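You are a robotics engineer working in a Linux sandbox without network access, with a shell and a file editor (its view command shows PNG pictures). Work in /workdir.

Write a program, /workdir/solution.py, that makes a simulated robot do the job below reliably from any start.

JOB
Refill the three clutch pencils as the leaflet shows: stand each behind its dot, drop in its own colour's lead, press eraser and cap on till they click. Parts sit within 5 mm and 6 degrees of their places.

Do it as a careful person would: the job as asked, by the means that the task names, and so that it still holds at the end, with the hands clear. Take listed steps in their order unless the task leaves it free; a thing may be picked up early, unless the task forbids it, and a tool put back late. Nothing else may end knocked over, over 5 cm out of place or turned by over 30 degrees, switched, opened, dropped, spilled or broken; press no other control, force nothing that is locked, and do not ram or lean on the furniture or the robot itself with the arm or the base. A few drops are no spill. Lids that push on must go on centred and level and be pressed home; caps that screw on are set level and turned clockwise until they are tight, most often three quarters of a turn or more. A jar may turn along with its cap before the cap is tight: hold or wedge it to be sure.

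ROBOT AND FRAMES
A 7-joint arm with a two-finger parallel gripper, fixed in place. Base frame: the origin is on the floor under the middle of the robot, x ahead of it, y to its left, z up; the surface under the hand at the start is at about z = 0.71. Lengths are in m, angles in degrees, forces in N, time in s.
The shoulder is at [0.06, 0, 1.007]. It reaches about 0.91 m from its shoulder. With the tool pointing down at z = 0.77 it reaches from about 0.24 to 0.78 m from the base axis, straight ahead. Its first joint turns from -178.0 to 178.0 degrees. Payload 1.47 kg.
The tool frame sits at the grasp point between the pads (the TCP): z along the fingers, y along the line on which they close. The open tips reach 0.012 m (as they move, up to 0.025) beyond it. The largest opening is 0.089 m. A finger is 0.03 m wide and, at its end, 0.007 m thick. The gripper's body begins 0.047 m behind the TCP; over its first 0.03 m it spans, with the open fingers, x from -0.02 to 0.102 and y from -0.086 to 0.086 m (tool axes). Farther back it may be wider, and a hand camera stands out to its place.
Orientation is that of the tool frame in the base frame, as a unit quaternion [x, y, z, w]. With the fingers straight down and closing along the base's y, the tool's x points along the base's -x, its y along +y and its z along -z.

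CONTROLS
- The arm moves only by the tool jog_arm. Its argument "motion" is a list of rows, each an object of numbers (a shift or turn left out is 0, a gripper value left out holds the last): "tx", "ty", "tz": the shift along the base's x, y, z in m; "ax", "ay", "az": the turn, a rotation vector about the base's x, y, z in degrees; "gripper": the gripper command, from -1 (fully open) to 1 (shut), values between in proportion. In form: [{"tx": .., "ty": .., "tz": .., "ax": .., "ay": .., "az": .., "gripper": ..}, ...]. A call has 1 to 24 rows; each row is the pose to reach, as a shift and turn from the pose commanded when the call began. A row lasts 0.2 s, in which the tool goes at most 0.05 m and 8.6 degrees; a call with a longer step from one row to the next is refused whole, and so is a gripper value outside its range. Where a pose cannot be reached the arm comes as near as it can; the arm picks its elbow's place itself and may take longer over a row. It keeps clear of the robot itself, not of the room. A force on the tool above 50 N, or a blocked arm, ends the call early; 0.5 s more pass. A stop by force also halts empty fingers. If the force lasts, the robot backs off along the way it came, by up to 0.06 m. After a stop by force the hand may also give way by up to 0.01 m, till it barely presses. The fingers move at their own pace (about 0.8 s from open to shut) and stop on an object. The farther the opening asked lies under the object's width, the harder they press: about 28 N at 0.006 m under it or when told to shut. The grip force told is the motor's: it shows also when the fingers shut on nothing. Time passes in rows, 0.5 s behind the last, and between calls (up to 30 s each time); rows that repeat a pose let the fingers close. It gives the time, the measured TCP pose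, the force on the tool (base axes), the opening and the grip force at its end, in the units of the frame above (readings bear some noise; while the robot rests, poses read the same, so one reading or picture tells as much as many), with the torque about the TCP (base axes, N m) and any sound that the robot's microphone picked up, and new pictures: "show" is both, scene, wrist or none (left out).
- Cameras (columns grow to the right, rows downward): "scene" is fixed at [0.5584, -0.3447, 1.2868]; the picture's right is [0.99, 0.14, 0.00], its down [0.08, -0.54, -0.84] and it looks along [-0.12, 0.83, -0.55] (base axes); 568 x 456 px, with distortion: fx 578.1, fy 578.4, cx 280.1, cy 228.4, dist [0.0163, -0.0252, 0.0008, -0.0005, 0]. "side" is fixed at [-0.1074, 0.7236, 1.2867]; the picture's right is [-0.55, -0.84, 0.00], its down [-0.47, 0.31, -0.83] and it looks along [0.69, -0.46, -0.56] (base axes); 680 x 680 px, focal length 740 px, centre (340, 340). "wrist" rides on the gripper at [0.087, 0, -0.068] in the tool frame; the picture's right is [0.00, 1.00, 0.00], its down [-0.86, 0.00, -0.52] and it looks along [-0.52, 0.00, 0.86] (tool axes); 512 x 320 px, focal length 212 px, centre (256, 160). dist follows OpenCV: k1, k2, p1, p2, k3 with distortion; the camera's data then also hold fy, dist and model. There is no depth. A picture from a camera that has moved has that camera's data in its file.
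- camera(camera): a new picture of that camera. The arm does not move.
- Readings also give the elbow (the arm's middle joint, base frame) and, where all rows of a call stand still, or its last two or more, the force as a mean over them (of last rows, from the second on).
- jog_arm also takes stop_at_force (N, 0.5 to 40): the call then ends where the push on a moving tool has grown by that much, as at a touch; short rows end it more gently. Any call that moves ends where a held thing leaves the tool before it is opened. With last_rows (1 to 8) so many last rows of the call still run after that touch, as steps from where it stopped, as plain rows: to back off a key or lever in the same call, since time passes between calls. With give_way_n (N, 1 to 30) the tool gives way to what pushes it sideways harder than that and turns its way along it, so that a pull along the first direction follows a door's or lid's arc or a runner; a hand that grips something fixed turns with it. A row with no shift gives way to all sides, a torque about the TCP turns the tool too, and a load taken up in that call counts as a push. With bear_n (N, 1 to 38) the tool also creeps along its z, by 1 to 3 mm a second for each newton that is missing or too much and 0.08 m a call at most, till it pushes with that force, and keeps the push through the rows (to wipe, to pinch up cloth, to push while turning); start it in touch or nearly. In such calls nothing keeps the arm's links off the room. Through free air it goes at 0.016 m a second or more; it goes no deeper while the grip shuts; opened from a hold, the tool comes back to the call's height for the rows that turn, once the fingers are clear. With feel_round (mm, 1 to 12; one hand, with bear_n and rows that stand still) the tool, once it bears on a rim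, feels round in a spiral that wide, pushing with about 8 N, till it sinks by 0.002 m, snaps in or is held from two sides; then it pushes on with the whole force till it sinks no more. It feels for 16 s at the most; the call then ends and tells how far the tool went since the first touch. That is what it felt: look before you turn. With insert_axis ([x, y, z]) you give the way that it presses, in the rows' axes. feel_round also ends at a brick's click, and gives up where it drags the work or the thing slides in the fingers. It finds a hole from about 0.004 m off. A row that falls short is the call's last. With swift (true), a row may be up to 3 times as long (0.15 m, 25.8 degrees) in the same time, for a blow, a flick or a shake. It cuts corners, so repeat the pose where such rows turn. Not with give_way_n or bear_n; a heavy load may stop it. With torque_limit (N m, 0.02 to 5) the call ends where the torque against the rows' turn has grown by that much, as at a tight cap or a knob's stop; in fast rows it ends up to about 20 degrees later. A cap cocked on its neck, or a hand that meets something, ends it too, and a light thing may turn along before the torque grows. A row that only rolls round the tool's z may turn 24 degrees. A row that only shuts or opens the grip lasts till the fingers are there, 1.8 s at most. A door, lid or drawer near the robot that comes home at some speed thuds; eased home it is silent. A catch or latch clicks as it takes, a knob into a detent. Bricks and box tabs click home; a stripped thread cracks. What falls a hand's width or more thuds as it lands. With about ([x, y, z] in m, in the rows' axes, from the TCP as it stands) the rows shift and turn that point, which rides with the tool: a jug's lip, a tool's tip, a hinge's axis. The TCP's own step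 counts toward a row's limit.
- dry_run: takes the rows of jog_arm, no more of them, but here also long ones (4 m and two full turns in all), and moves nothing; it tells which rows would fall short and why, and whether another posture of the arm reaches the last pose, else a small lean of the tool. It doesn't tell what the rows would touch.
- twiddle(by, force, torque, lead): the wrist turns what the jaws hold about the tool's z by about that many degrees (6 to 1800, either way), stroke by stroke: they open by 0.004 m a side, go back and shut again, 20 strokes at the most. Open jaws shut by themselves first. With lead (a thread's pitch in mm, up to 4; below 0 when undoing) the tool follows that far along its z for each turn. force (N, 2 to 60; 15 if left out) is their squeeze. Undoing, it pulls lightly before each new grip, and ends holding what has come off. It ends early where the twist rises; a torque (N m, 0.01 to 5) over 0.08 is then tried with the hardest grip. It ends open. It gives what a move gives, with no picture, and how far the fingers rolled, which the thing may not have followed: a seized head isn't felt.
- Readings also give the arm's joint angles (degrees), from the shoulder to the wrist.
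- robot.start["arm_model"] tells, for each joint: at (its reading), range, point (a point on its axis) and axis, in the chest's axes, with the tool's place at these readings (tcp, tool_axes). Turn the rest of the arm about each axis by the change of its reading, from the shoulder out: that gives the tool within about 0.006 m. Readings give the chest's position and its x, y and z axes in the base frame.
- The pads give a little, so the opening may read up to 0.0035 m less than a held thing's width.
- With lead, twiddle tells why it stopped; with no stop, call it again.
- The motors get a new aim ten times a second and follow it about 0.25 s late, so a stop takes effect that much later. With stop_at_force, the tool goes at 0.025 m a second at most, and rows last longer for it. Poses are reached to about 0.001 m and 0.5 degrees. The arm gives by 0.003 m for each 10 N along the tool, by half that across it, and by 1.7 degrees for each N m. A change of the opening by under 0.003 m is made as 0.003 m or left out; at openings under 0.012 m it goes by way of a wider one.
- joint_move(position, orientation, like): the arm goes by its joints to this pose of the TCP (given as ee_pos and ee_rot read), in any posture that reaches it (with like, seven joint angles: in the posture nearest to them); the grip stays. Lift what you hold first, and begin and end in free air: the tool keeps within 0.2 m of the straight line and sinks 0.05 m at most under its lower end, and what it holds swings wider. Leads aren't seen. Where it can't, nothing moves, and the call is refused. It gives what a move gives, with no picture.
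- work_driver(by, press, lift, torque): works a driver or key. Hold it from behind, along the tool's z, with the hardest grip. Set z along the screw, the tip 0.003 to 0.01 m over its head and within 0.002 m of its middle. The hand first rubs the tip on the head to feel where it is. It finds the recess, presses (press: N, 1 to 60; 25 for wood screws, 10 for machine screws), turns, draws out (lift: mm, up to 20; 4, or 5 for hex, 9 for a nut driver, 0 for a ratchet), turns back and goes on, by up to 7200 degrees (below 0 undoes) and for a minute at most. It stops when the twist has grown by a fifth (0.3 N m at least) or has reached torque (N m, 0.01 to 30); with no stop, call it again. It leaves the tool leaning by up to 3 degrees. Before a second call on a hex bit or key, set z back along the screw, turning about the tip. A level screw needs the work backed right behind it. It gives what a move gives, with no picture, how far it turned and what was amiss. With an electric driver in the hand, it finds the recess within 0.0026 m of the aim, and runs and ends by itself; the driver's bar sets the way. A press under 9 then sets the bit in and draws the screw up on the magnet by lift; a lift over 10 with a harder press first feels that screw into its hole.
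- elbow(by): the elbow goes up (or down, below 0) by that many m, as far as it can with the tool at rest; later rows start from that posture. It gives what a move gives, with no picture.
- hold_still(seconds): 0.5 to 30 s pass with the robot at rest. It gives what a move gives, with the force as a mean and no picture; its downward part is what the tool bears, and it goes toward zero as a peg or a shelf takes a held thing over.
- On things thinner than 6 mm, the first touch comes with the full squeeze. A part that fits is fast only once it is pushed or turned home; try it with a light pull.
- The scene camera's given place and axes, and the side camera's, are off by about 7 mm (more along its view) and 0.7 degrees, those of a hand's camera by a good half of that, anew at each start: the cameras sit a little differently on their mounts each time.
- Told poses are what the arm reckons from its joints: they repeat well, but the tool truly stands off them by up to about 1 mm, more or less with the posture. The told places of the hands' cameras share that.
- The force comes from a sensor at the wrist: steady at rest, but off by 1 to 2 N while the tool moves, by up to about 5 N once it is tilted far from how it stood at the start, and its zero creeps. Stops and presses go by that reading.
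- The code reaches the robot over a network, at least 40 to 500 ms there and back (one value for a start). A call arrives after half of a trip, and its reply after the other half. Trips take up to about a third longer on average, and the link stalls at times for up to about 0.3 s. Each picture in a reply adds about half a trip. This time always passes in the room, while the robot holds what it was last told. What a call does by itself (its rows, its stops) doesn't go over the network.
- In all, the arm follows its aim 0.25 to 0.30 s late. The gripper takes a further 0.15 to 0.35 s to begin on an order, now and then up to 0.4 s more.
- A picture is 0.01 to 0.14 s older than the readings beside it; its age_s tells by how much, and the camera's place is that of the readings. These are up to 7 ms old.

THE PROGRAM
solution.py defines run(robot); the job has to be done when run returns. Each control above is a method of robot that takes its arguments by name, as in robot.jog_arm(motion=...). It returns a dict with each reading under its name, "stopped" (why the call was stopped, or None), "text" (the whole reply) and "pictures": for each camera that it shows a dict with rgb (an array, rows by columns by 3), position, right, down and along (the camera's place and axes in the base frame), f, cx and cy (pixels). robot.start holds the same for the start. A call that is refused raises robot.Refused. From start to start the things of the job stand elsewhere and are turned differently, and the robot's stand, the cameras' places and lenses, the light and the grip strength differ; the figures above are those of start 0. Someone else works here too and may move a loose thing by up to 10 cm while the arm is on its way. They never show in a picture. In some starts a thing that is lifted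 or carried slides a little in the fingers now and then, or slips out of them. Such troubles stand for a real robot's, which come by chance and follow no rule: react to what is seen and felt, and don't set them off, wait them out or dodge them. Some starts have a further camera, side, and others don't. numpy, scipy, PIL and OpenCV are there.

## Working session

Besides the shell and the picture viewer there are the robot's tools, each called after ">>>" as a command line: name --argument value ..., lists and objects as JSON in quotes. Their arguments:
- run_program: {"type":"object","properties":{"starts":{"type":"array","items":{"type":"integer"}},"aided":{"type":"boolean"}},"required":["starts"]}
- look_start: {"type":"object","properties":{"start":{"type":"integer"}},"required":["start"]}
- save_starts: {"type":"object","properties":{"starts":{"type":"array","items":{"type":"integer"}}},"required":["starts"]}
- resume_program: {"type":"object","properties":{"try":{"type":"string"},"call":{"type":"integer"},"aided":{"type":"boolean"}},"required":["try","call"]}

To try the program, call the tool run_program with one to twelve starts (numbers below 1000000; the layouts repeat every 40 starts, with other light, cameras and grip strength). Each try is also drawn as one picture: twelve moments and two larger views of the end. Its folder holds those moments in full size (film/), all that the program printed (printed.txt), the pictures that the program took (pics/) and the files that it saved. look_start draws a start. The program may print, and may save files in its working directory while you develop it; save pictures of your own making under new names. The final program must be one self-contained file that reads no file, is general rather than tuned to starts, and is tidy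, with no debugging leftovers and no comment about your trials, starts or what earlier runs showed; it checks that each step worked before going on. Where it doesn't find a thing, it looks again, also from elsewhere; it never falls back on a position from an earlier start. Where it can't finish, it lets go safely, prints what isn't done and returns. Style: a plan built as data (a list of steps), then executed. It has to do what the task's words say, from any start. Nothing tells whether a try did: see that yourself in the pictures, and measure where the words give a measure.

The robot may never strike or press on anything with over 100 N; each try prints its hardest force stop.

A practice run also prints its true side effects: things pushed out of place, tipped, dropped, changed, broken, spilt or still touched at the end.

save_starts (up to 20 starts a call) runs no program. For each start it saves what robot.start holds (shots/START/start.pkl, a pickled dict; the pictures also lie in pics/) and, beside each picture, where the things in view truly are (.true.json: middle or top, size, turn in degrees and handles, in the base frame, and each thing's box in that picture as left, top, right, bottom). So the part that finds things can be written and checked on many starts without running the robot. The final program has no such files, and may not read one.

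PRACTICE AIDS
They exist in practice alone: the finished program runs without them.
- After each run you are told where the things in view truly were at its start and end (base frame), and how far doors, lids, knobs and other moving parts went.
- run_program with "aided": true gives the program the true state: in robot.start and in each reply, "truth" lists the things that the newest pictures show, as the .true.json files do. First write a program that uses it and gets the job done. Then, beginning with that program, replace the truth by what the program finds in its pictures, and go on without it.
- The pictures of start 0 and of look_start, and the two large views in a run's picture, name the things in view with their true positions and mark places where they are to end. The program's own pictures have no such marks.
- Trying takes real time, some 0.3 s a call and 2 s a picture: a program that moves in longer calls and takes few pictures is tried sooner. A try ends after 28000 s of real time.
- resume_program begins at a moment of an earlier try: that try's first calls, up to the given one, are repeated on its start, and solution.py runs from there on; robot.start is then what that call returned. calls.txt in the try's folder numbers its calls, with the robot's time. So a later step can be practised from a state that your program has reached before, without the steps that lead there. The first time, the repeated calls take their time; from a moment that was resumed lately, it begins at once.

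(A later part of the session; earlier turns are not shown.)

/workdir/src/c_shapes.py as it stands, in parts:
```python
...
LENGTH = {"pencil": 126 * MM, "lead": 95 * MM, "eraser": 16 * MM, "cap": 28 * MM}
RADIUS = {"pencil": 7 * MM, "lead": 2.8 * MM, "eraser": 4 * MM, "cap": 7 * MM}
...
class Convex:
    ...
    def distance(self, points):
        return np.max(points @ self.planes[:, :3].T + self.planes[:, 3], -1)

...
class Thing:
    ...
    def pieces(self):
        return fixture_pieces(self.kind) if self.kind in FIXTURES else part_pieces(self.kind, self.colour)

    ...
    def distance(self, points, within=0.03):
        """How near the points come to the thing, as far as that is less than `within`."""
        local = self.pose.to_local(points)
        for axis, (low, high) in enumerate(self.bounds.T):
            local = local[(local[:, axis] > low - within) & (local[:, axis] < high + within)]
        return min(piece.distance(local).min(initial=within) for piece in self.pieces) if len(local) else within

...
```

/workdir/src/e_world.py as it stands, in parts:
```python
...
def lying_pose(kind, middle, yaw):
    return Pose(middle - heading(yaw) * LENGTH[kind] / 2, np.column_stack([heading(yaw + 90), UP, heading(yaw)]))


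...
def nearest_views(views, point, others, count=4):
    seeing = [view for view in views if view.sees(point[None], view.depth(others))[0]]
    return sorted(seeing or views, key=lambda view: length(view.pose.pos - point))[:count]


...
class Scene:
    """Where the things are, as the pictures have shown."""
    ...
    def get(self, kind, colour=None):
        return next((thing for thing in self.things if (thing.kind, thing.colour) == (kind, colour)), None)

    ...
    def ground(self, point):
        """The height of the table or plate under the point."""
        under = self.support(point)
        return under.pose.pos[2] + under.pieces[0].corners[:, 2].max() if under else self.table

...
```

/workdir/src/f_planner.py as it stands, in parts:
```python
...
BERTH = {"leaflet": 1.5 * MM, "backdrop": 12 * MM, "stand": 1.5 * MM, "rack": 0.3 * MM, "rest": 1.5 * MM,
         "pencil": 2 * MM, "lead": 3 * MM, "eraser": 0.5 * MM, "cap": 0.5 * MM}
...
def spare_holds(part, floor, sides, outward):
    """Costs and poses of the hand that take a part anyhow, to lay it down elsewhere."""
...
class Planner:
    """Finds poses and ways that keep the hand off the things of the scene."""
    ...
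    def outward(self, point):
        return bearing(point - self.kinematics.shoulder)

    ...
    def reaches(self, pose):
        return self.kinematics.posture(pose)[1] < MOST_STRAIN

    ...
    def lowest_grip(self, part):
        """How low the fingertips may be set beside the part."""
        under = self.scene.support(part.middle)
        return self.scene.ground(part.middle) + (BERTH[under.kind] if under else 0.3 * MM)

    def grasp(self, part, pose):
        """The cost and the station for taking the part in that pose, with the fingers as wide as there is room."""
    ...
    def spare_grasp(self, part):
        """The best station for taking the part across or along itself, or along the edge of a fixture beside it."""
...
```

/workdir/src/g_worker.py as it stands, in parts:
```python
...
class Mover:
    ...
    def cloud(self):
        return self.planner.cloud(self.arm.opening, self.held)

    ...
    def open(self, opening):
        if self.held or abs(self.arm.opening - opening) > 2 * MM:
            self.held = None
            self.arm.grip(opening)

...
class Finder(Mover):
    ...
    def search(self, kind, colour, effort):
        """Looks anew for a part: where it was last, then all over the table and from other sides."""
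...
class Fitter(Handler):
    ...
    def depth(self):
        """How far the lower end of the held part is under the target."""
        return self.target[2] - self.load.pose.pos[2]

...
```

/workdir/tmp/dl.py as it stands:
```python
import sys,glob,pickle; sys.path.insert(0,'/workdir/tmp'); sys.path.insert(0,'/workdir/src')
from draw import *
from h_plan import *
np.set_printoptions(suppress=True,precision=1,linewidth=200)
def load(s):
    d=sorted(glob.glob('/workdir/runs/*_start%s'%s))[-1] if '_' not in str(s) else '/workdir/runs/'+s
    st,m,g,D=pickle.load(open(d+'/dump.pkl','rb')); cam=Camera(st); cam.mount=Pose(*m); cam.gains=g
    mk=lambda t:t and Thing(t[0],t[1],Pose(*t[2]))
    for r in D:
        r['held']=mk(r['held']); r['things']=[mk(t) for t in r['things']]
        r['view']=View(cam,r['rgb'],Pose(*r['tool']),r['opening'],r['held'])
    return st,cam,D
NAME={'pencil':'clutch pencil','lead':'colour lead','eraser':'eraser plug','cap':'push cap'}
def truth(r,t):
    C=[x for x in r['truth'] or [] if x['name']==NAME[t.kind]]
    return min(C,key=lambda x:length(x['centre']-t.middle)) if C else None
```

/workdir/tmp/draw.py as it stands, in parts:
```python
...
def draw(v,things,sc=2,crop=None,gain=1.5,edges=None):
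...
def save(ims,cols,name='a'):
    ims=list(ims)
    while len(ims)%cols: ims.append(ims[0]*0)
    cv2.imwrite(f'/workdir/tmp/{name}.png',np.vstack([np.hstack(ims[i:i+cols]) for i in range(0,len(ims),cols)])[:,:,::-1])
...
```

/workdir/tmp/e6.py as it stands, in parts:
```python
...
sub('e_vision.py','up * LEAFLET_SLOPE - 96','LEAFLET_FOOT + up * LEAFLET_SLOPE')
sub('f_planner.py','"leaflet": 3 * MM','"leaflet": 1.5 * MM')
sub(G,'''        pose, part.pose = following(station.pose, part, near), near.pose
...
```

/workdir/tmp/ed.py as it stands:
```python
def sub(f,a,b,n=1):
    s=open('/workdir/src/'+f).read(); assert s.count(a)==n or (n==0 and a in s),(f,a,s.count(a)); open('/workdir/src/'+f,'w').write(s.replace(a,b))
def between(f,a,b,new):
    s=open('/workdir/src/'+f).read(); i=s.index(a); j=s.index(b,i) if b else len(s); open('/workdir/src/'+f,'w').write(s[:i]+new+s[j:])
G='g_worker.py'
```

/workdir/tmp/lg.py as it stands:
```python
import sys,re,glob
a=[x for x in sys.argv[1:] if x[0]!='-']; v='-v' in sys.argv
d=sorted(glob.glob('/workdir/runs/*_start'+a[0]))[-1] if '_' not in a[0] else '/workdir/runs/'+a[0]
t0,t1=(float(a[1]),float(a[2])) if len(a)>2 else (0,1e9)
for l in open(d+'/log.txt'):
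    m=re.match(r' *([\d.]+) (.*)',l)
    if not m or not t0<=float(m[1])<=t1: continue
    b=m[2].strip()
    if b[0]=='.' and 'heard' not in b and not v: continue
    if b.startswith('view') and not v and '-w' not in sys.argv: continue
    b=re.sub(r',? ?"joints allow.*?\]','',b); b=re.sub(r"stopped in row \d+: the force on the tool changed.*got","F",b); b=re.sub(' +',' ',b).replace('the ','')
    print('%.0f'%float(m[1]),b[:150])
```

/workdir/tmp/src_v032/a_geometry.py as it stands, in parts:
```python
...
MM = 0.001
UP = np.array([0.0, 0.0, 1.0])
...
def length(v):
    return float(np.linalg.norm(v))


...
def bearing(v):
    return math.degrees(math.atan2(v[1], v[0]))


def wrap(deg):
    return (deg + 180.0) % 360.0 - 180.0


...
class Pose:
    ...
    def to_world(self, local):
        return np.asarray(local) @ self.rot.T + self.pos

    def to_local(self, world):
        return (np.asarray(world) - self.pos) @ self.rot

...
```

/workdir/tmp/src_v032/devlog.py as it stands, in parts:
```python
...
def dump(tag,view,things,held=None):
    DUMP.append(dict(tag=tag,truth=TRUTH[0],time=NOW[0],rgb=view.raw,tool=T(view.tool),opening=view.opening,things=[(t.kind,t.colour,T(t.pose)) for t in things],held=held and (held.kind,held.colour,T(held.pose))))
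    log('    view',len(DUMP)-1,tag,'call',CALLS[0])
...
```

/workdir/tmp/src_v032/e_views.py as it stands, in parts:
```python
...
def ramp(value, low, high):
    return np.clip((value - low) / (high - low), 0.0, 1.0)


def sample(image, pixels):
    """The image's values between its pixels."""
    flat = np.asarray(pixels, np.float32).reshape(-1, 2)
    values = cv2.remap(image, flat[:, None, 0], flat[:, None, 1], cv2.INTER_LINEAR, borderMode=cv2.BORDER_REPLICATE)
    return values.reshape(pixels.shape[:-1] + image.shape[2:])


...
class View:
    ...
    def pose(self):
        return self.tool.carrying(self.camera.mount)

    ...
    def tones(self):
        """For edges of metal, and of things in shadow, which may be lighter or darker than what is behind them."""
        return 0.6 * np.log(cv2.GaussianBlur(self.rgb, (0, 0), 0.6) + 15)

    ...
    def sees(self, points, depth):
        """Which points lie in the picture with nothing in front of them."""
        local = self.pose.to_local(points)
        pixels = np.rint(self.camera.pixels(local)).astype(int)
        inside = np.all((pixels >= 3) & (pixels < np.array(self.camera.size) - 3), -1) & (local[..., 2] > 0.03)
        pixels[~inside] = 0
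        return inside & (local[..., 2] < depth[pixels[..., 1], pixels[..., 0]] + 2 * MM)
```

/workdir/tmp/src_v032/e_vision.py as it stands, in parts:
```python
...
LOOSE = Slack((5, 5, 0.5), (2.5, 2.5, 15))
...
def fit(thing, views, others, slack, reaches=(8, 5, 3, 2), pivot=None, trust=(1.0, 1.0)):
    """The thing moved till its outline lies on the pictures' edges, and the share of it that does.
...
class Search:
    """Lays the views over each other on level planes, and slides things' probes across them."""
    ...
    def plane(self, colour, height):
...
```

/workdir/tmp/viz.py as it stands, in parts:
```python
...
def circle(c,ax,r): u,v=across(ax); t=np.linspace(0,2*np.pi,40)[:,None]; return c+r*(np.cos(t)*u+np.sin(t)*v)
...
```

>>> resume_program --try "032_start150" --call 338

```text
start 150: the program ran to its end; ended at 1659 s after 356 calls; force stops 2, the hardest at 53 N; side effects: none; picture: runs/034_start150/film.png
truly, at the start (base frame, m): pencil stand middle [0.378, 0.375, 0.738], turned -47.0 degrees; clutch pencil middle [0.192, 0.502, 0.738], turned 146.0 degrees; colour lead middle [0.647, 0.243, 0.769], turned -49.0 degrees; clutch pencil middle [0.219, 0.542, 0.738], turned 146.0 degrees; colour lead middle [0.587, 0.31, 0.769], turned -49.0 degrees; clutch pencil middle [0.165, 0.462, 0.738], turned 146.0 degrees; colour lead middle [0.617, 0.276, 0.769], turned -49.0 degrees; eraser plug middle [0.548, 0.339, 0.714], turned -30.0 degrees; push cap middle [0.571, 0.177, 0.735], turned -49.0 degrees; eraser plug middle [0.486, 0.408, 0.714], turned -65.0 degrees; push cap middle [0.542, 0.211, 0.735], turned -49.0 degrees; eraser plug middle [0.497, 0.291, 0.714], turned 125.0 degrees; push cap middle [0.512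, 0.245, 0.735], turned -49.0 degrees; pencil rest middle [0.19, 0.503, 0.723], turned -34.0 degrees; pencil leaflet middle [0.583, 0.557, 0.843], turned -47.0 degrees; eraser middle [0.226, 0.693, 0.716], turned -30.0 degrees
truly, at the end (base frame, m): pencil stand middle [0.379, 0.375, 0.738], turned -47.0 degrees; clutch pencil middle [0.348, 0.416, 0.785], turned 105.0 degrees; colour lead middle [0.348, 0.415, 0.781], turned -101.0 degrees; clutch pencil middle [0.385, 0.379, 0.785], turned 1.0 degrees; colour lead middle [0.383, 0.379, 0.781], turned -58.0 degrees; clutch pencil middle [0.418, 0.342, 0.785], turned -2.0 degrees; colour lead middle [0.417, 0.343, 0.781], turned -44.0 degrees; eraser plug middle [0.349, 0.415, 0.85], turned 11.0 degrees; push cap middle [0.349, 0.415, 0.848], turned -108.0 degrees; eraser plug middle [0.358, 0.429, 0.77], turned 52.0 degrees; push cap middle [0.384, 0.379, 0.848], turned -108.0 degrees; eraser plug middle [0.384, 0.379, 0.85], turned -10.0 degrees; push cap middle [0.417, 0.342, 0.848], turned 89.0 degrees; pencil leaflet middle [0.583, 0.557, 0.843], turned -47.0 degrees; refill rack middle [0.579, 0.243, 0.735], turned -49.0 degrees; pencil rest middle [0.19, 0.503, 0.723], turned -34.0 degrees
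truly, parts that move: top grey drawer slides from 0 (shut) to 400 (open) mm: 0 at the start, 0 to 0 on the way, 0 at the end; remote volume down button slides from 0 (shut) to 2 (open) mm: -0 at the start, -0 to -0 on the way, -0 at the end
press an eraser into the left pencil True
press an eraser into the right pencil: no further eraser is to be seen where the fingers can take it
press an eraser into the right pencil False
press the cap onto the middle pencil True
press the cap onto the left pencil True
press the cap onto the right pencil: the green cap isn't on the pencil
press the cap onto the right pencil True
look the pencils over True
```

```bash
cd /workdir && python3 tmp/lg.py 034_start150 | cut -c1-170
```

```text
811 STEP find things cpu 1
821 refused it found no way there; nothing moved [ 43.1 -41.6 30.5 150.3 41.3 31.1 -29.9] [-16.9 -41.5 30.4 150.1 41.3 31.4 -30. ]
827 refused it found no way there; nothing moved [ -3.4 -40.9 29. 150.3 40. 30.5 -29.2] [-16.9 -41.5 30.4 150.1 41.3 31.4 -30. ]
878 calibrated 0.22 [4. 2.8 3. ] [378.1 374.9 710.2]
895 loose cap pink 0.85 [571. 177. 736.] z1
895 loose cap blue 0.69 [541. 211. 737.] z1
895 loose cap green 0.81 [511. 245. 736.] z1
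895 loose eraser None 0.73 [578. 100. 715.] z0 0.36 [907. 190. 714.] z-0 0.30 [250. 691. 714.] z-0 0.31 [648. 240. 725.] z-0 0.30 [911. 180. 714.] z0 0.32
895 STEP press an eraser into left pencil cpu 10
931 examine eraser 0.81 [578.3 99.6 714.4] yaw 159 z -0.02 rw 0.00
931 grasp eraser ('fitting', 'lean -54', 22, array([ 28., 1., -14., 135., -59., 23., 86.]))
948 last look 0.79 [ 0.3 0.1 -0. ] 0.01
956 ! 65 {'stopped in row 7': "force on tool changed by as much as was asked; commanded pose now lies on row's line, as far along as tool got"} STOP F [ 1
956 touch True -0.13 [ 0.1 -0.4 -0.3]
957 gripped eraser 7.90 [ 0.3 -0.5 -0.3]
957 low way 15 15 45.16
963 setting [ 37. 49. 0. 60. 33. 116. 40.] side 0
963 hover 0 12.00
978 in hand 0.48 tip [ 0.1 0. -0.8] lean 0.12
978 base 0.69 moved [ 0.2 -0.8 -0.5] off hole [ 0.2 -0.8 81.5]
984 tap 0 0 depth 4.62 off [-0.3 0.8]
986 ! 79 {'heard': 'snap', 'stopped in row 6': "force on tool changed by as much as was asked; commanded pose now lies on row's line, as far along as tool
986 press 5 [ 0.1 0.3 -0.2]
986 released at depth 6.18
988 STEP press an eraser into right pencil cpu 11
988 search eraser None 0
1008 loose eraser None 0.33 [909. 184. 714.] z-0 0.30 [911. 192. 714.] z0 0.30 [933. 216. 718.] z-1
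1008 search eraser None 1
1094 loose eraser None 0.32 [201. 713. 714.] z-0 0.32 [908. 183. 714.] z-0 0.33 [248. 677. 714.] z0 0.31 [197. 705. 714.] z0 0.35 [588. 308. 725.] z0 0.35 
1094 search eraser None 2
1159 loose eraser None 0.43 [1034. 325. 714.] z0 0.36 [908. 182. 714.] z-0 0.36 [858. 568. 714.] z-0 0.32 [981. 268. 714.] z-0 0.32 [969. 256. 714.] z-0 0.
1177 examine eraser 0.33 [1040.9 327.5 714.3] yaw 42 z 0.00 rw 0.00
1177 grasp eraser None
1177 TROUBLE no further eraser is to be seen where fingers can take it
1179 STEP press cap onto middle pencil cpu 33
1200 examine blue cap 0.74 [541.1 210.7 735.8] yaw 53 z 1.00 rw 0.50
1200 grasp blue cap ('fitting', 'lean 16', 28, array([ 44., 6., -25., 122., 18., 42., -52.]))
1216 last look 0.58 [-0.5 -0.5 -0. ] -0.00
1225 gripped blue cap 13.90 [ 0.1 0. -0.4]
1225 low way 7 7 65.16
1229 setting [ 81. 2. -26. 127. -19. 43. 68.] side 0
1229 hover 0 12.00
1243 in hand 0.71 tip [-0.1 0. -1.8] lean 0.64
1243 base 0.37 moved [ 3. 0.3 -0.1] off hole [ 3. 0.3 91.9]
1250 tap 0 0 depth 7.62 off [-0.3 0.2]
1255 ! 190 {'stopped in row 22': "force on tool changed by as much as was asked; commanded pose now lies on row's line, as far along as tool got"} STOP F [
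1255 press 5 [ 0.6 0.9 -0.1]
1258 ! 191 {'heard': 'snap', 'stopped in row 9': "force on tool changed by as much as was asked; commanded pose now lies on row's line, as far along as too
1258 press 10 [ 0.4 0.6 -1.6]
1258 released at depth 25.59
1259 STEP press cap onto left pencil cpu 34
1286 examine pink cap 0.90 [570.7 176.8 735.5] yaw 48 z 1.00 rw 0.50
1286 grasp pink cap ('fitting', 'lean 15', 28, array([ 24., 8., -9., 118., 17., 44., -56.]))
1303 last look 0.79 [ 0.1 -0.1 -0.1] 0.00
1312 gripped pink cap 13.90 [-0.2 -0.2 0.7]
1312 low way 11 11 65.16
1317 setting [ 70. 4. -10. 123. -18. 47. 72.] side 0
1317 hover 0 12.00
1331 in hand 0.82 tip [ 0.2 0. -0.6] lean 0.69
1331 base 0.49 moved [ 1.5 0.3 -0.1] off hole [ 1.5 0.3 91.9]
1339 tap 0 0 depth 7.88 off [-0.1 -0.4]
1344 ! 227 {'stopped in row 21': "force on tool changed by as much as was asked; commanded pose now lies on row's line, as far along as tool got"} STOP F [
1344 press 5 [0.4 0.7 0.7]
1347 ! 228 {'heard': 'snap', 'stopped in row 9': "force on tool changed by as much as was asked; commanded pose now lies on row's line, as far along as too
1347 press 10 [ 0.4 -0.1 -0.3]
1347 released at depth 24.30
1348 STEP press cap onto right pencil cpu 35
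1375 examine green cap 0.87 [511.5 244.4 735.6] yaw -35 z 1.00 rw 0.50
1375 grasp green cap ('fitting', 'lean 15', 28, array([ 24., 4., 0., 123., 17., 44., -62.]))
1391 last look 0.66 [ 0.2 0.2 -0.1] 0.00
1400 gripped green cap 13.90 [-0.3 -0.2 -0.2]
1400 low way 3 3 45.16
1404 setting [ 17. 1. 31. 128. -17. 43. 60.] side 0
1404 hover 0 12.00
1417 in hand 0.76 tip [ 0.3 -0. -1. ] lean 1.23
1417 base 0.52 moved [ 0.4 -0.1 -0.2] off hole [ 0.4 -0.1 91.8]
1424 tap 0 0 depth 8.37 off [-0.2 -0.5]
1426 ! 264 {'stopped in row 7': "force on tool changed by as much as was asked; commanded pose now lies on row's line, as far along as tool got"} STOP F [ 
1426 press 5 [ 0.8 1.2 13.3]
1429 ! 265 {'stopped in row 9': "force on tool changed by as much as was asked; commanded pose now lies on row's line, as far along as tool got"} STOP F [0
1429 press 10 [ 0.3 1.5 13.3]
1433 ! 266 {'stopped in row 15': "force on tool changed by as much as was asked; commanded pose now lies on row's line, as far along as tool got"} STOP F [
1433 press 17 [ 2. 3.7 13.1]
1438 ! 267 {'stopped in row 21': "force on tool changed by as much as was asked; commanded pose now lies on row's line, as far along as tool got"} STOP F [
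1438 press 25 [ 4.2 6.8 12.7]
1445 ! 269 {'stopped in row 1': 'force on tool passed its limit at 50 N (readings are from after stop); commanded pose is now measured one', 'stopped': 'st
1445 press 33 [5.2 7.3 3.7]
1452 ! 271 {'stopped in row 1': 'force on tool passed its limit at 53 N (readings are from after stop); commanded pose is now measured one', 'stopped': 'st
1452 press 40 [7.1 8.5 4. ]
1452 released at depth 19.75
1464 TROUBLE green cap isn't on pencil
1465 STEP press cap onto right pencil cpu 36
1465 search cap green 0
1482 loose cap green 0.86 [466. 403. 717.] z0
1515 examine green cap 0.88 [466. 402.4 716.9] yaw -121 z 0.01 rw 0.50
1515 grasp green cap ('spare', 'lean -89', 28, array([ 45., 22., -0., 97., 0., 61., -14.]))
1530 last look 0.78 [ 0.1 -0.3 -0.1] 0.05
1538 ! 306 {'stopped in row 7': "force on tool changed by as much as was asked; commanded pose now lies on row's line, as far along as tool got"} STOP F [0
1538 touch True -0.29 [ 0. -0.4 -0.7]
1539 gripped green cap 13.70 [ 0.1 -0.4 -0.4]
1539 park at [498.3 397.7 735.6]
1539 low way 21 21 45.16
1554 ! 311 {'stopped in row 12': "force on tool changed by as much as was asked; commanded pose now lies on row's line, as far along as tool got"} STOP F [
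1586 examine green cap 0.90 [498. 397.8 716.8] yaw -48 z 0.02 rw 0.97
1586 grasp green cap ('fitting', 'lean -44', 28, array([ 27., 35., -1., 84., 44., 81., -122.]))
1602 last look 0.89 [ 0. 0.2 -0.1] 0.26
1610 ! 333 {'stopped in row 8': "force on tool changed by as much as was asked; commanded pose now lies on row's line, as far along as tool got"} STOP F [-
1610 touch True -0.53 [ 0.2 0.9 -0.9]
1612 gripped green cap 13.20 [ 0.3 0.4 -0.7]
1612 low way 0 0 []
1612 setting [ 29. 43. 4. 66. 20. 108. 32.] side 0
1612 hover 0 12.00
1627 in hand 0.72 tip [ 0.2 -0. -0.7] lean -0.74
1627 base 0.68 moved [-0.7 -0.3 -0.2] off hole [-0.7 -0.3 91.8]
1634 tap 0 0 depth 8.24 off [-0.1 -0.6]
1638 ! 345 {'stopped in row 19': "force on tool changed by as much as was asked; commanded pose now lies on row's line, as far along as tool got"} STOP F [
1638 press 5 [1. 0.6 1.7]
1641 ! 346 {'heard': 'snap', 'stopped in row 9': "force on tool changed by as much as was asked; commanded pose now lies on row's line, as far along as too
1641 press 10 [0.1 0.1 0.3]
1641 released at depth 23.74
1643 STEP look pencils over cpu 42
1658 in place? blue cap 0.77 [0.6 0.2 0.1]
1658 in place? pink cap 0.85 [ 0.2 -0.3 0.2]
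1658 in place? green cap 0.85 [-0.5 -0. 0.1]
```

```bash
cd /workdir/tmp && cat > t34.py <<'E'
from dl import *
st,cam,D=load('034_start150')
p=np.array([.358,.429,.770]); ims=[]
for i,r in enumerate(D):
    v=r['view']
    if 985<r['time']<1160 and v.sees(p[None]+UP*.004,v.depth(r['things']))[0]:
        print(i,r['time'],length(v.pose.pos-p)); ims.append(draw(v,[],5,(p,190),1.3))
save(ims[:16],4)
E
python3 t34.py; cd ..; grep -h " press " runs/0[23]*/log.txt | grep -v STEP | grep -v TROUBLE | python3 -c "
import sys,re,collections
C=collections.Counter()
for l in sys.stdin:
    m=re.search(r'press (\d+) \[(.*)\]',l)
    if m:
        z=float(m[2].split()[2]); C[int(m[1]),'>8' if z>8 else '4-8' if z>4 else '2.5-4' if z>2.5 else '<2.5']+=1
for k in sorted(C): print(k,C[k])"; grep -l "passed its limit" runs/0[23]*/log.txt
```

```text
20 1016.9 0.4060488200854377
21 1019.8 0.4305710988242239
24 1036.6 0.38164579494458356
25 1040.3 0.461934662173464
27 1054.2 0.24840885834703516
28 1058.0 0.2594528929667427
30 1072.0 0.3811270343184418
31 1075.7 0.46147339941566023
34 1093.9 0.22248825955797774
36 1105.1 0.4499825000209994
38 1112.2 0.4910591747235336
43 1131.2 0.2470575321525993
44 1135.1 0.2366908281415551
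47 1147.0 0.28371327354214726
(5, '2.5-4') 15
(5, '<2.5') 221
(5, '>8') 4
(10, '<2.5') 175
(10, '>8') 4
(17, '<2.5') 3
(17, '>8') 3
(25, '>8') 3
(33, '2.5-4') 1
(33, '>8') 1
(40, '2.5-4') 1
(40, '<2.5') 1
runs/024_start96/log.txt
runs/029_start125/log.txt
runs/034_start150/log.txt
```

View /workdir/tmp/a.png

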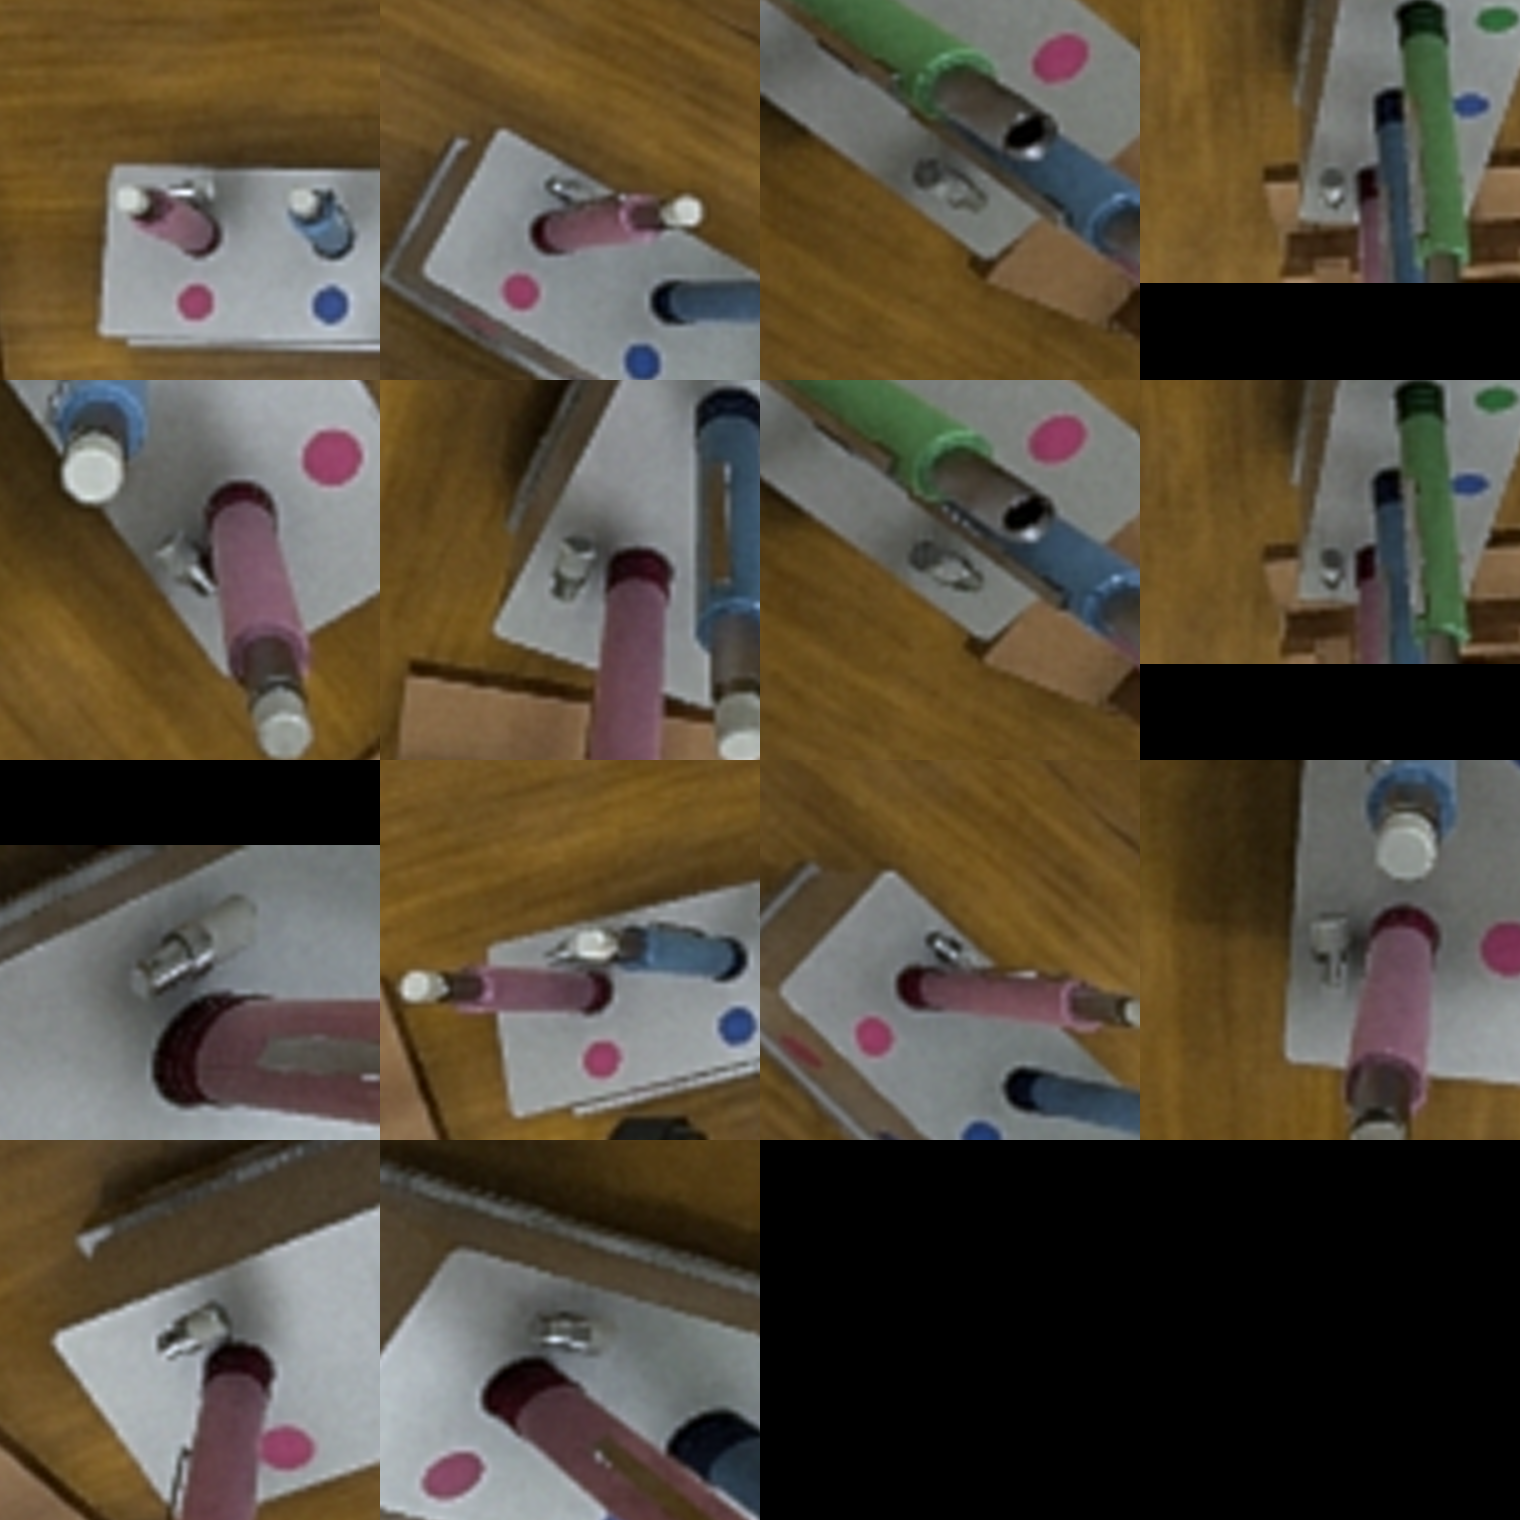

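```bash
cd /workdir && for f in runs/0[23]*/log.txt; do python3 - $f <<'E'
import sys,re
L=[l for l in open(sys.argv[1]) if l.split()[1] not in ('.','view')]
for i,l in enumerate(L):
    m=re.search(r'press 5 \[(.*)\]',l)
    if m and float(m[1].split()[2])>8 and '034' not in sys.argv[1]:
        print(sys.argv[1]); print(''.join(x[:130].rstrip()+'\n' for x in L[i-6:i+16] if x.split()[1]!='!' or 'heard' in x or 'limit' in x))
E
done
cat > tmp/cover2.py <<'E'
from dl import *
import time
rng=np.random.default_rng(1)
res={}
for s in ['123','125','131','134']:
    st,cam,D=load(s)
    r=[r for r in D if sum(t.kind=='pencil' and not t.lying for t in r['things'])==3 and not any(t.kind=='lead' for t in r['things'])][0]
    sc=Scene(); base=[t for t in r['things'] if t.kind not in('eraser',)]; sc.things=base; sc.table=sc.get('stand').pose.pos[2]
    pl=Planner(st,cam,sc)
    for fx in ('stand','rest','rack'):
      F=sc.get(fx)
      for kind in ('eraser','cap'):
        n=0
        while n<6:
            b=F.pieces[0].corners; p=rng.uniform(b.min(0)+.004,b.max(0)-.004); p[2]=b[:,2].max()+RADIUS[kind]+(kind=='cap')*.0003
            t=Thing(kind,'pink' if kind=='cap' else None,lying_pose(kind,F.pose.to_world(p),rng.uniform(0,360)))
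            dense=np.vstack([t.corners,np.linspace(0,LENGTH[kind],7)[:,None]*UP])
            if min(o.distance(t.pose.to_world(dense)) for o in base)<-.0002: continue
            n+=1; sc.things=base+[t]; t0=time.time(); g=pl.spare_grasp(t)
            res.setdefault((fx,kind),[]).append((bool(g),time.time()-t0))
            if not g: print(s,fx,kind,(p*1000).round(),round(wrap(bearing(t.axis)-bearing(F.pose.rot[:,0]))),flush=True)
for k,v in res.items(): print(k,sum(x[0] for x in v),'/',len(v),'t %.1f max %.1f'%(np.mean([x[1] for x in v]),max(x[1] for x in v)))
E
cd tmp; timeout 560 python3 cover2.py
```

```text
runs/020_start82/log.txt
1709.8   base 0.76 moved [-1.1  0.3  0.2] off hole [-0.4  0.1 91.1]
1717.0   tap 0 0 depth 5.93 off [0.2 0.8]
1722.8   tap 1 0 depth 6.44 off [-0.1  0.3]
1724.7   press 5 [ 0.2  0.7 17.5]
1727.2   press 10 [ 0.5  0.5 17.4]
1730.5   press 17 [ 0.6  0.7 17.2]
1735.0   press 25 [ 1.5  3.3 16.7]
1746.1       ! 793 {'heard': 'snap'}  F [ 0.2 -0.7 25.3] p [450.5 459.3 833.6] op 13.2
1747.7   released at depth 42.65
1749.9 STEP press the cap onto the right pencil cpu 67
1776.6   examine the green cap 0.83 [596.1 260.3 734.4] yaw -33 z 1.00 rw 0.40
1776.6   grasp the green cap fitting lean 15 28.16 [ 18.  17.  11. 108. -15.  43.  38.]
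1790.6   last look 0.69 0.69 [ 0.6  0.3 -0. ] -0.00
1798.6   gripped the green cap 13.20 [ 0.1 -0.1 -0. ]
1802.0   setting [ 47.  38.  -2.  74. -12.  57.  52.] side 0
1804.4   hover 0 12.00

runs/020_start84/log.txt
1187.8   setting [ 54.  46.  -2.  64.  -8. 133. -10.] side 60
1191.0   hover 0 12.00
1198.5   in hand 0.40 tip [ 2.7 -0.2 -0.4] lean 7.07
1198.5   base 0.74 moved [ 0.9 -0.4 -0.2] off hole [ 0.3 -0.8 91.1]
1204.8   tap 0 0 depth 8.16 off [-0.2  0.1]
1207.2   press 5 [ 0.2 -0.3 11.3]
1209.3   press 10 [ 0.6 -0.2 10. ]
1213.6       ! 560 {'heard': 'snap', 'stopped in row 19': "the force on the tool changed by as much as was asked; the commanded po
1213.6   press 17 [-0.1  0.6  0.5]
1213.6   released at depth 23.54
1214.9 STEP look the pencils over cpu 35
1229.9   in place? the blue cap 0.70 0.83 [-0.1  0.3 -0.1]
1229.9   in place? the pink cap 0.78 0.92 [0.5 0.4 0. ]
1229.9   in place? the green cap 0.76 0.92 [ 0.5  0.5 -0.2]
1232.5 END cpu 35

runs/024_start96/log.txt
1013.5   last look 0.75 0.82 [ 0.1 -0.2 -0.1] -0.00
1021.0   gripped the pink cap 13.20 [ 0.  -0.4 -0.7]
1021.0   setting [ 38.  26.  -2.  94. -12.  48.  44.] side 0
1026.6 DEVDROP the pink cap
1039.1   press 5 [-0.2  0.3 11.2]
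1042.0   press 10 [ 0.6  0.3 11.2]
1046.1   press 17 [ 3.2  1.  10.8]
1051.8   press 25 [ 5.1  3.3 10.7]
1059.1       ! 534 {'stopped in row 3': 'the force on the tool passed its limit at 53 N (the readings are from after the stop); th
1059.1   press 33 [ 6.1  5.4 10.1]
1066.5       ! 536 {'heard': 'snap', 'stopped in row 3': 'the force on the tool passed its limit at 50 N (the readings are from af
1066.5   press 40 [ 0.   9.7 -6. ]
1066.5 STEP look the pencils over cpu 42
1081.0   in place? the pink cap 0.72 0.92 [ 0.2 -0.1  0.7]
1081.0 END cpu 42

123 stand eraser [-30.  -4.  60.] 144
123 stand eraser [-28.  16.  60.] 160
123 stand cap [20. 15. 63.] -33
125 stand eraser [10. -6. 60.] 146
125 stand eraser [ 6. 15. 60.] 148
125 rest eraser [-11.  11.  12.] -164
131 stand eraser [29. -3. 60.] -45
131 stand eraser [-31.   1.  60.] -159
131 stand cap [-38.  12.  63.] -25
131 stand cap [21. 17. 63.] 26
134 rest eraser [-50. -60.  12.] -1
134 rest eraser [-6. 27. 12.] -173
134 rack eraser [-15. -41.  15.] -56
('stand', 'eraser') 18 / 24 t 2.5 max 3.7
('stand', 'cap') 21 / 24 t 2.5 max 9.1
('rest', 'eraser') 21 / 24 t 1.6 max 5.0
('rest', 'cap') 24 / 24 t 2.1 max 6.4
('rack', 'eraser') 23 / 24 t 3.1 max 6.7
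('rack', 'cap') 24 / 24 t 3.2 max 5.7
```

```bash
cd /workdir/tmp && cat > cover3.py <<'E'
from dl import *
import collections
for s,p,yaw in (('125',(-11,11,12),-164),('134',(-50,-60,12),-1),('134',(-6,27,12),-173)):
    st,cam,D=load(s)
    r=[r for r in D if sum(t.kind=='pencil' and not t.lying for t in r['things'])==3 and not any(t.kind=='lead' for t in r['things'])][0]
    sc=Scene(); base=[t for t in r['things'] if t.kind not in('eraser',)]; sc.things=base; sc.table=sc.get('stand').pose.pos[2]
    pl=Planner(st,cam,sc); F=sc.get('rest')
    t=Thing('eraser',None,lying_pose('eraser',F.pose.to_world(np.array(p)*MM),yaw+bearing(F.pose.rot[:,0]))); sc.things=base+[t]
    print(s,t.middle*1000,'rest yaw',bearing(F.pose.rot[:,0]),'outward',pl.outward(t.middle))
    sides=[bearing(l)+k for l in (t.axis,F.pose.rot[:,0]) for k in (0,90,180,270)]
    for side in sides:
        C=collections.Counter()
        for c,pose in spare_holds(t,pl.lowest_grip(t),[side],pl.outward(t.middle)):
            spread=np.abs(pose.to_local(t.pose.to_world(t.corners))[:,1]).max()
            room=pl.room(pose,pl.cloud(2*spread+.0045),[t]); C['room' if room<0 else 'strain' if not pl.reaches(pose) else 'ok' if pl.grasp(t,pose)[1] else 'other']+=1
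            if room<0 and room>-.0001: C['tiny']+=1
        print('  ',round(wrap(side)),dict(C))
E
python3 cover3.py
```

```text
125 [255.2 593.6 722. ] rest yaw -31.312895946403355 outward 71.80037992898507
   165 {'room': 276, 'tiny': 19}
   -105 {'room': 129}
   -15 {'room': 276, 'tiny': 19}
   75 {'room': 129}
   -31 {'room': 255}
   59 {'room': 90}
   149 {'room': 255}
   -121 {'room': 90}
134 [112.2 549.9 722.2] rest yaw -46.821150150053505 outward 84.57105547257798
   -48 {'room': 255, 'tiny': 13}
   42 {'room': 119}
   132 {'room': 255, 'tiny': 13}
   -138 {'room': 119}
   -47 {'room': 252}
   43 {'room': 120}
   133 {'room': 252}
   -137 {'room': 120}
134 [205.7 577.4 722.2] rest yaw -46.821150150053505 outward 75.82662193274207
   140 {'room': 252, 'tiny': 6}
   -130 {'room': 125}
   -40 {'room': 252, 'tiny': 6}
   50 {'room': 125}
   -47 {'room': 252}
   43 {'room': 107}
   133 {'room': 252}
   -137 {'room': 107}
```

```bash
cd /workdir && python3 - <<'E'
import sys; sys.path.insert(0,'tmp')
from ed import *
sub('f_planner.py','''self.scene.ground(part.middle) + (BERTH[under.kind] if under else 0.3 * MM)''','''self.scene.ground(part.middle) + 0.3 * MM + (BERTH[under.kind] if under else 0.0)''')
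E
cd tmp; timeout 560 python3 cover2.py
```

```text
123 stand eraser [-30.  -4.  60.] 144
123 stand eraser [-28.  16.  60.] 160
123 stand cap [20. 15. 63.] -33
125 stand eraser [10. -6. 60.] 146
125 stand eraser [ 6. 15. 60.] 148
131 stand eraser [29. -3. 60.] -45
131 stand eraser [-31.   1.  60.] -159
131 stand cap [-38.  12.  63.] -25
131 stand cap [21. 17. 63.] 26
('stand', 'eraser') 18 / 24 t 2.2 max 4.7
('stand', 'cap') 21 / 24 t 2.6 max 10.7
('rest', 'eraser') 24 / 24 t 2.9 max 6.9
('rest', 'cap') 24 / 24 t 3.0 max 14.1
('rack', 'eraser') 24 / 24 t 5.1 max 13.1
('rack', 'cap') 24 / 24 t 4.4 max 12.8
```

```bash
cd /workdir/tmp && cat > t34b.py <<'E'
from dl import *
st,cam,D=load('034_start150')
p=np.array([.358,.429,.770]); ims=[]
def speck(v):
    g=v.tones.mean(2); return ramp(np.sqrt(cv2.GaussianBlur((g-cv2.GaussianBlur(g,(0,0),2))**2,(0,0),1.2)),.01,.04)
for lo,hi in((985,1010),(1010,1095),(1095,1160),(811,896)):
    R=[r for r in D if lo<r['time']<hi]; views=[r['view'] for r in R]; things=D[30]['things']
    stand=[t for t in things if t.kind=='stand'][0]
    for v in views: v.maps['speck']=speck(v).astype(np.float32)
    s=Search(views,things,stand.pose.pos,.1,MM)
    m=s.plane('speck',stand.pose.pos[2]+.059); im=cv2.resize((np.dstack([m]*3)*255).astype(np.uint8),None,fx=3,fy=3)
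    cv2.circle(im,tuple(((p[:2]-s.corner)/MM*3).astype(int).tolist()),30,(255,0,0),1); ims.append(im); print(len(views))
save(ims,2)
E
python3 t34b.py
```

```text
3
15
16
12
```

View /workdir/tmp/a.png

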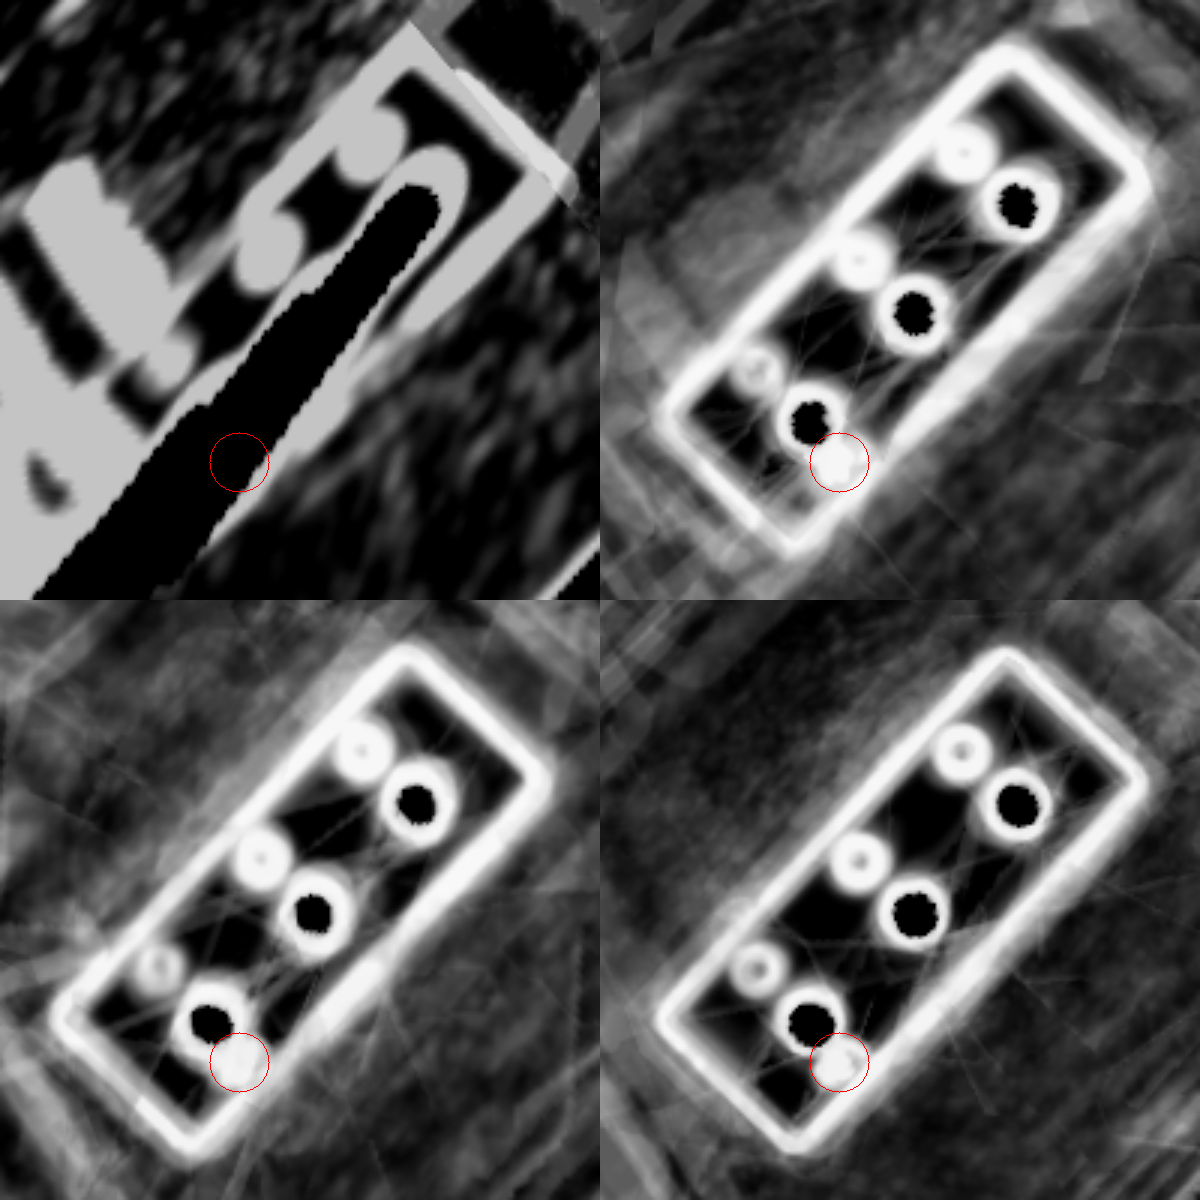

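```bash
cd /workdir/tmp && cat > t34c.py <<'E'
from dl import *
import os
def speck(v):
    hue,sat,val=v.hsv; g=np.clip(val,0,255).astype(np.uint8); m=cv2.medianBlur(g,21).astype(np.float32)
    return (ramp(np.abs(val-m)/(m+5),.06,.2)*ramp(cv2.dilate(sat,np.ones((3,3))),.3,.18)).astype(np.float32)
def test(views,things,ims=None):
    sc=Scene(); sc.things=things; stand=sc.get('stand'); sc.table=stand.pose.pos[2]
    for v in views: v.maps['speck']=speck(v)
    s=Search(views,things,stand.pose.pos,.1,MM); m=cv2.blur(s.plane('speck',sc.table+.058),(9,9))
    P=np.array([(x,y,60) for x in range(-80,81,2) for y in range(-27,28,2) if min(math.hypot(x-h,y-6) for h in(-50,0,50))>12])*MM
    Wd=stand.pose.to_world(P); r=sample(m,(Wd[:,:2]-s.corner)/MM); k=r.argmax()
    near=nearest_views(views,Wd[k],things)
    J=[fit(Thing('eraser','any',lying_pose('eraser',Wd[k],y)),near,things,LOOSE,(5,3,2)) for y in range(0,360,45)]
    t,sh=max(J,key=lambda p:p[1])
    if ims is not None: ims.append(cv2.resize((np.dstack([s.plane('speck',sc.table+.058)]*3)*255).astype(np.uint8),None,fx=2,fy=2))
    return '%d views peak %.2f at %s share %.2f %s yaw %.0f'%(len(views),r[k],P[k]*1000,sh,t.middle*1000,bearing(t.axis))
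st,cam,D=load('034_start150'); ims=[]
for lo,hi in((1010,1095),(1095,1160),(811,896)):
    print(test([r['view'] for r in D if lo<r['time']<hi],D[30]['things'],ims))
for d in sorted(glob.glob('/workdir/runs/0[23]*'))[::-1]:
    if not os.path.exists(d+'/dump.pkl') or '034' in d or os.path.basename(d)<'027': continue
    L=open(d+'/log.txt').read().splitlines(); S=[]; cur=None
    for l in L:
        w=l.split()
        if w[1]=='search': cur=[w[2],None if w[3]=='None' else w[3],w[4],[]]
        elif w[1]=='view' and cur: cur[3].append(int(w[2]))
        elif w[1]=='loose' and cur: S.append(cur); cur=None
    if not S: continue
    st,cam,D=load(os.path.basename(d))
    for kind,colour,eff,idx in S:
        if idx: print(os.path.basename(d),eff,test([D[i]['view'] for i in idx],D[idx[-1]]['things'],ims))
save(ims[:12],4)
E
python3 t34c.py
```

```text
15 views peak 0.65 at [-48.  23.  60.] share 0.18 [362.4 431.5 770.3] yaw 162
16 views peak 0.64 at [80. 25. 60.] share 0.30 [450.5 331.9 769.4] yaw 52
12 views peak 0.65 at [-54.  19.  60.] share 0.20 [353.7 425.6 769.9] yaw 130
031_start193 0 2 views peak 0.00 at [-80. -27.  60.] share 0.00 [518.9 527.  770.7] yaw 0
031_start193 1 15 views peak 0.42 at [80. 27. 60.] share 0.22 [447.9 375.5 770.2] yaw -165
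031_start193 0 3 views peak 0.68 at [10. 15. 60.] share 0.06 [485.5 435.1 770.8] yaw 91
031_start193 1 15 views peak 0.42 at [80. 27. 60.] share 0.23 [447.7 375.4 770.2] yaw -165
031_start193 2 16 views peak 0.41 at [80. 27. 60.] share 0.13 [445.2 373.  770.1] yaw 52
031_start127 0 3 views peak 0.43 at [ -8. -27.  60.] share 0.36 [437.4 336.  770.3] yaw -77
029_start136 0 3 views peak 0.53 at [ 40. -27.  60.] share 0.31 [528.3 286.8 770. ] yaw 88
029_start135 0 3 views peak 0.32 at [-56.  27.  60.] share 0.27 [458.9 429.9 769.9] yaw 93
029_start135 1 15 views peak 0.50 at [ 76. -27.  60.] share 0.28 [597.1 466.6 769.5] yaw -61
029_start131 0 3 views peak 0.00 at [-80. -27.  60.] share 0.00 [358.2 303.3 769.6] yaw 0
029_start131 1 15 views peak 0.50 at [78. 27. 60.] share 0.26 [484.6 195.3 769.1] yaw -66
029_start125 0 3 views peak 0.40 at [ 78. -27.  60.] share 0.33 [537.6 455.1 769.9] yaw -24
029_start125 0 3 views peak 0.00 at [-80. -27.  60.] share 0.00 [490.5 302.6 770. ] yaw 0
029_start125 0 3 views peak 0.00 at [-80. -27.  60.] share 0.00 [490.5 302.6 770. ] yaw 0
029_start125 1 15 views peak 0.49 at [76. 27. 60.] share 0.34 [491.  469.6 769.7] yaw 178
029_start125 2 16 views peak 0.56 at [-80.  25.  60.] share 0.25 [440.1 322.2 769.5] yaw -102
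029_start124 0 3 views peak 0.41 at [38. 27. 60.] share 0.28 [332.7 262.6 769.7] yaw -5
029_start123 0 3 views peak 0.50 at [ 54. -27.  60.] share 0.27 [556.3 206.6 769.5] yaw 79
029_start123 1 15 views peak 0.41 at [-80.  27.  60.] share 0.28 [422.5 246.6 769.2] yaw 84
029_start123 0 3 views peak 0.00 at [-80. -27.  60.] share 0.00 [426.  195.3 769.7] yaw 0
029_start123 1 15 views peak 0.41 at [-80.  27.  60.] share 0.28 [422.1 246.6 769.1] yaw 84
029_start123 2 16 views peak 0.44 at [-44.  25.  60.] share 0.22 [451.4 253.5 769.4] yaw -159
029_start122 0 3 views peak 0.24 at [-80.  27.  60.] share 0.43 [438.9 453.2 769.8] yaw 98
029_start122 1 15 views peak 0.42 at [-80. -27.  60.] share 0.25 [451.9 406.3 769.4] yaw -63
028_start153 0 3 views peak 0.69 at [-14. -21.  60.] share 0.37 [467.4 484.4 770.5] yaw 53
028_start152 0 3 views peak 0.41 at [-80.  27.  60.] share 0.27 [374.  372.8 770.4] yaw 108
028_start152 0 3 views peak 0.40 at [-80.  27.  60.] share 0.30 [374.2 372.9 770.3] yaw 108
028_start121 0 3 views peak 0.22 at [ 68. -27.  60.] share 0.26 [417.3 312.4 770.2] yaw 3
027_start119 0 3 views peak 0.25 at [22.  5. 60.] share 0.26 [371.4 415.7 769.7] yaw 40
027_start117 0 3 views peak 0.23 at [80.  5. 60.] share 0.70 [502.5 244.4 769.6] yaw -86
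027_start114 0 3 views peak 0.53 at [80. 27. 60.] share 0.40 [641.2 321.5 769.9] yaw -57
027_start113 0 3 views peak 0.57 at [52. 27. 60.] share 0.21 [464.9 393.  769.5] yaw 47
027_start113 1 15 views peak 0.47 at [80. 27. 60.] share 0.21 [447.3 376.3 769. ] yaw -165
027_start113 2 16 views peak 0.54 at [80. 27. 60.] share 0.24 [447.5 376.9 769. ] yaw -145
027_start112 0 3 views peak 0.23 at [-80. -27.  60.] share 0.33 [396.5 328.5 769.7] yaw -57
027_start112 0 3 views peak 0.41 at [78. 25. 60.] share 0.29 [515.7 442.8 769.7] yaw 152
027_start112 1 15 views peak 0.53 at [-80.  27.  60.] share 0.25 [376.  380.2 769.1] yaw -148
027_start112 2 16 views peak 0.49 at [-80. -27.  60.] share 0.19 [395.3 330.2 769.5] yaw -59
```

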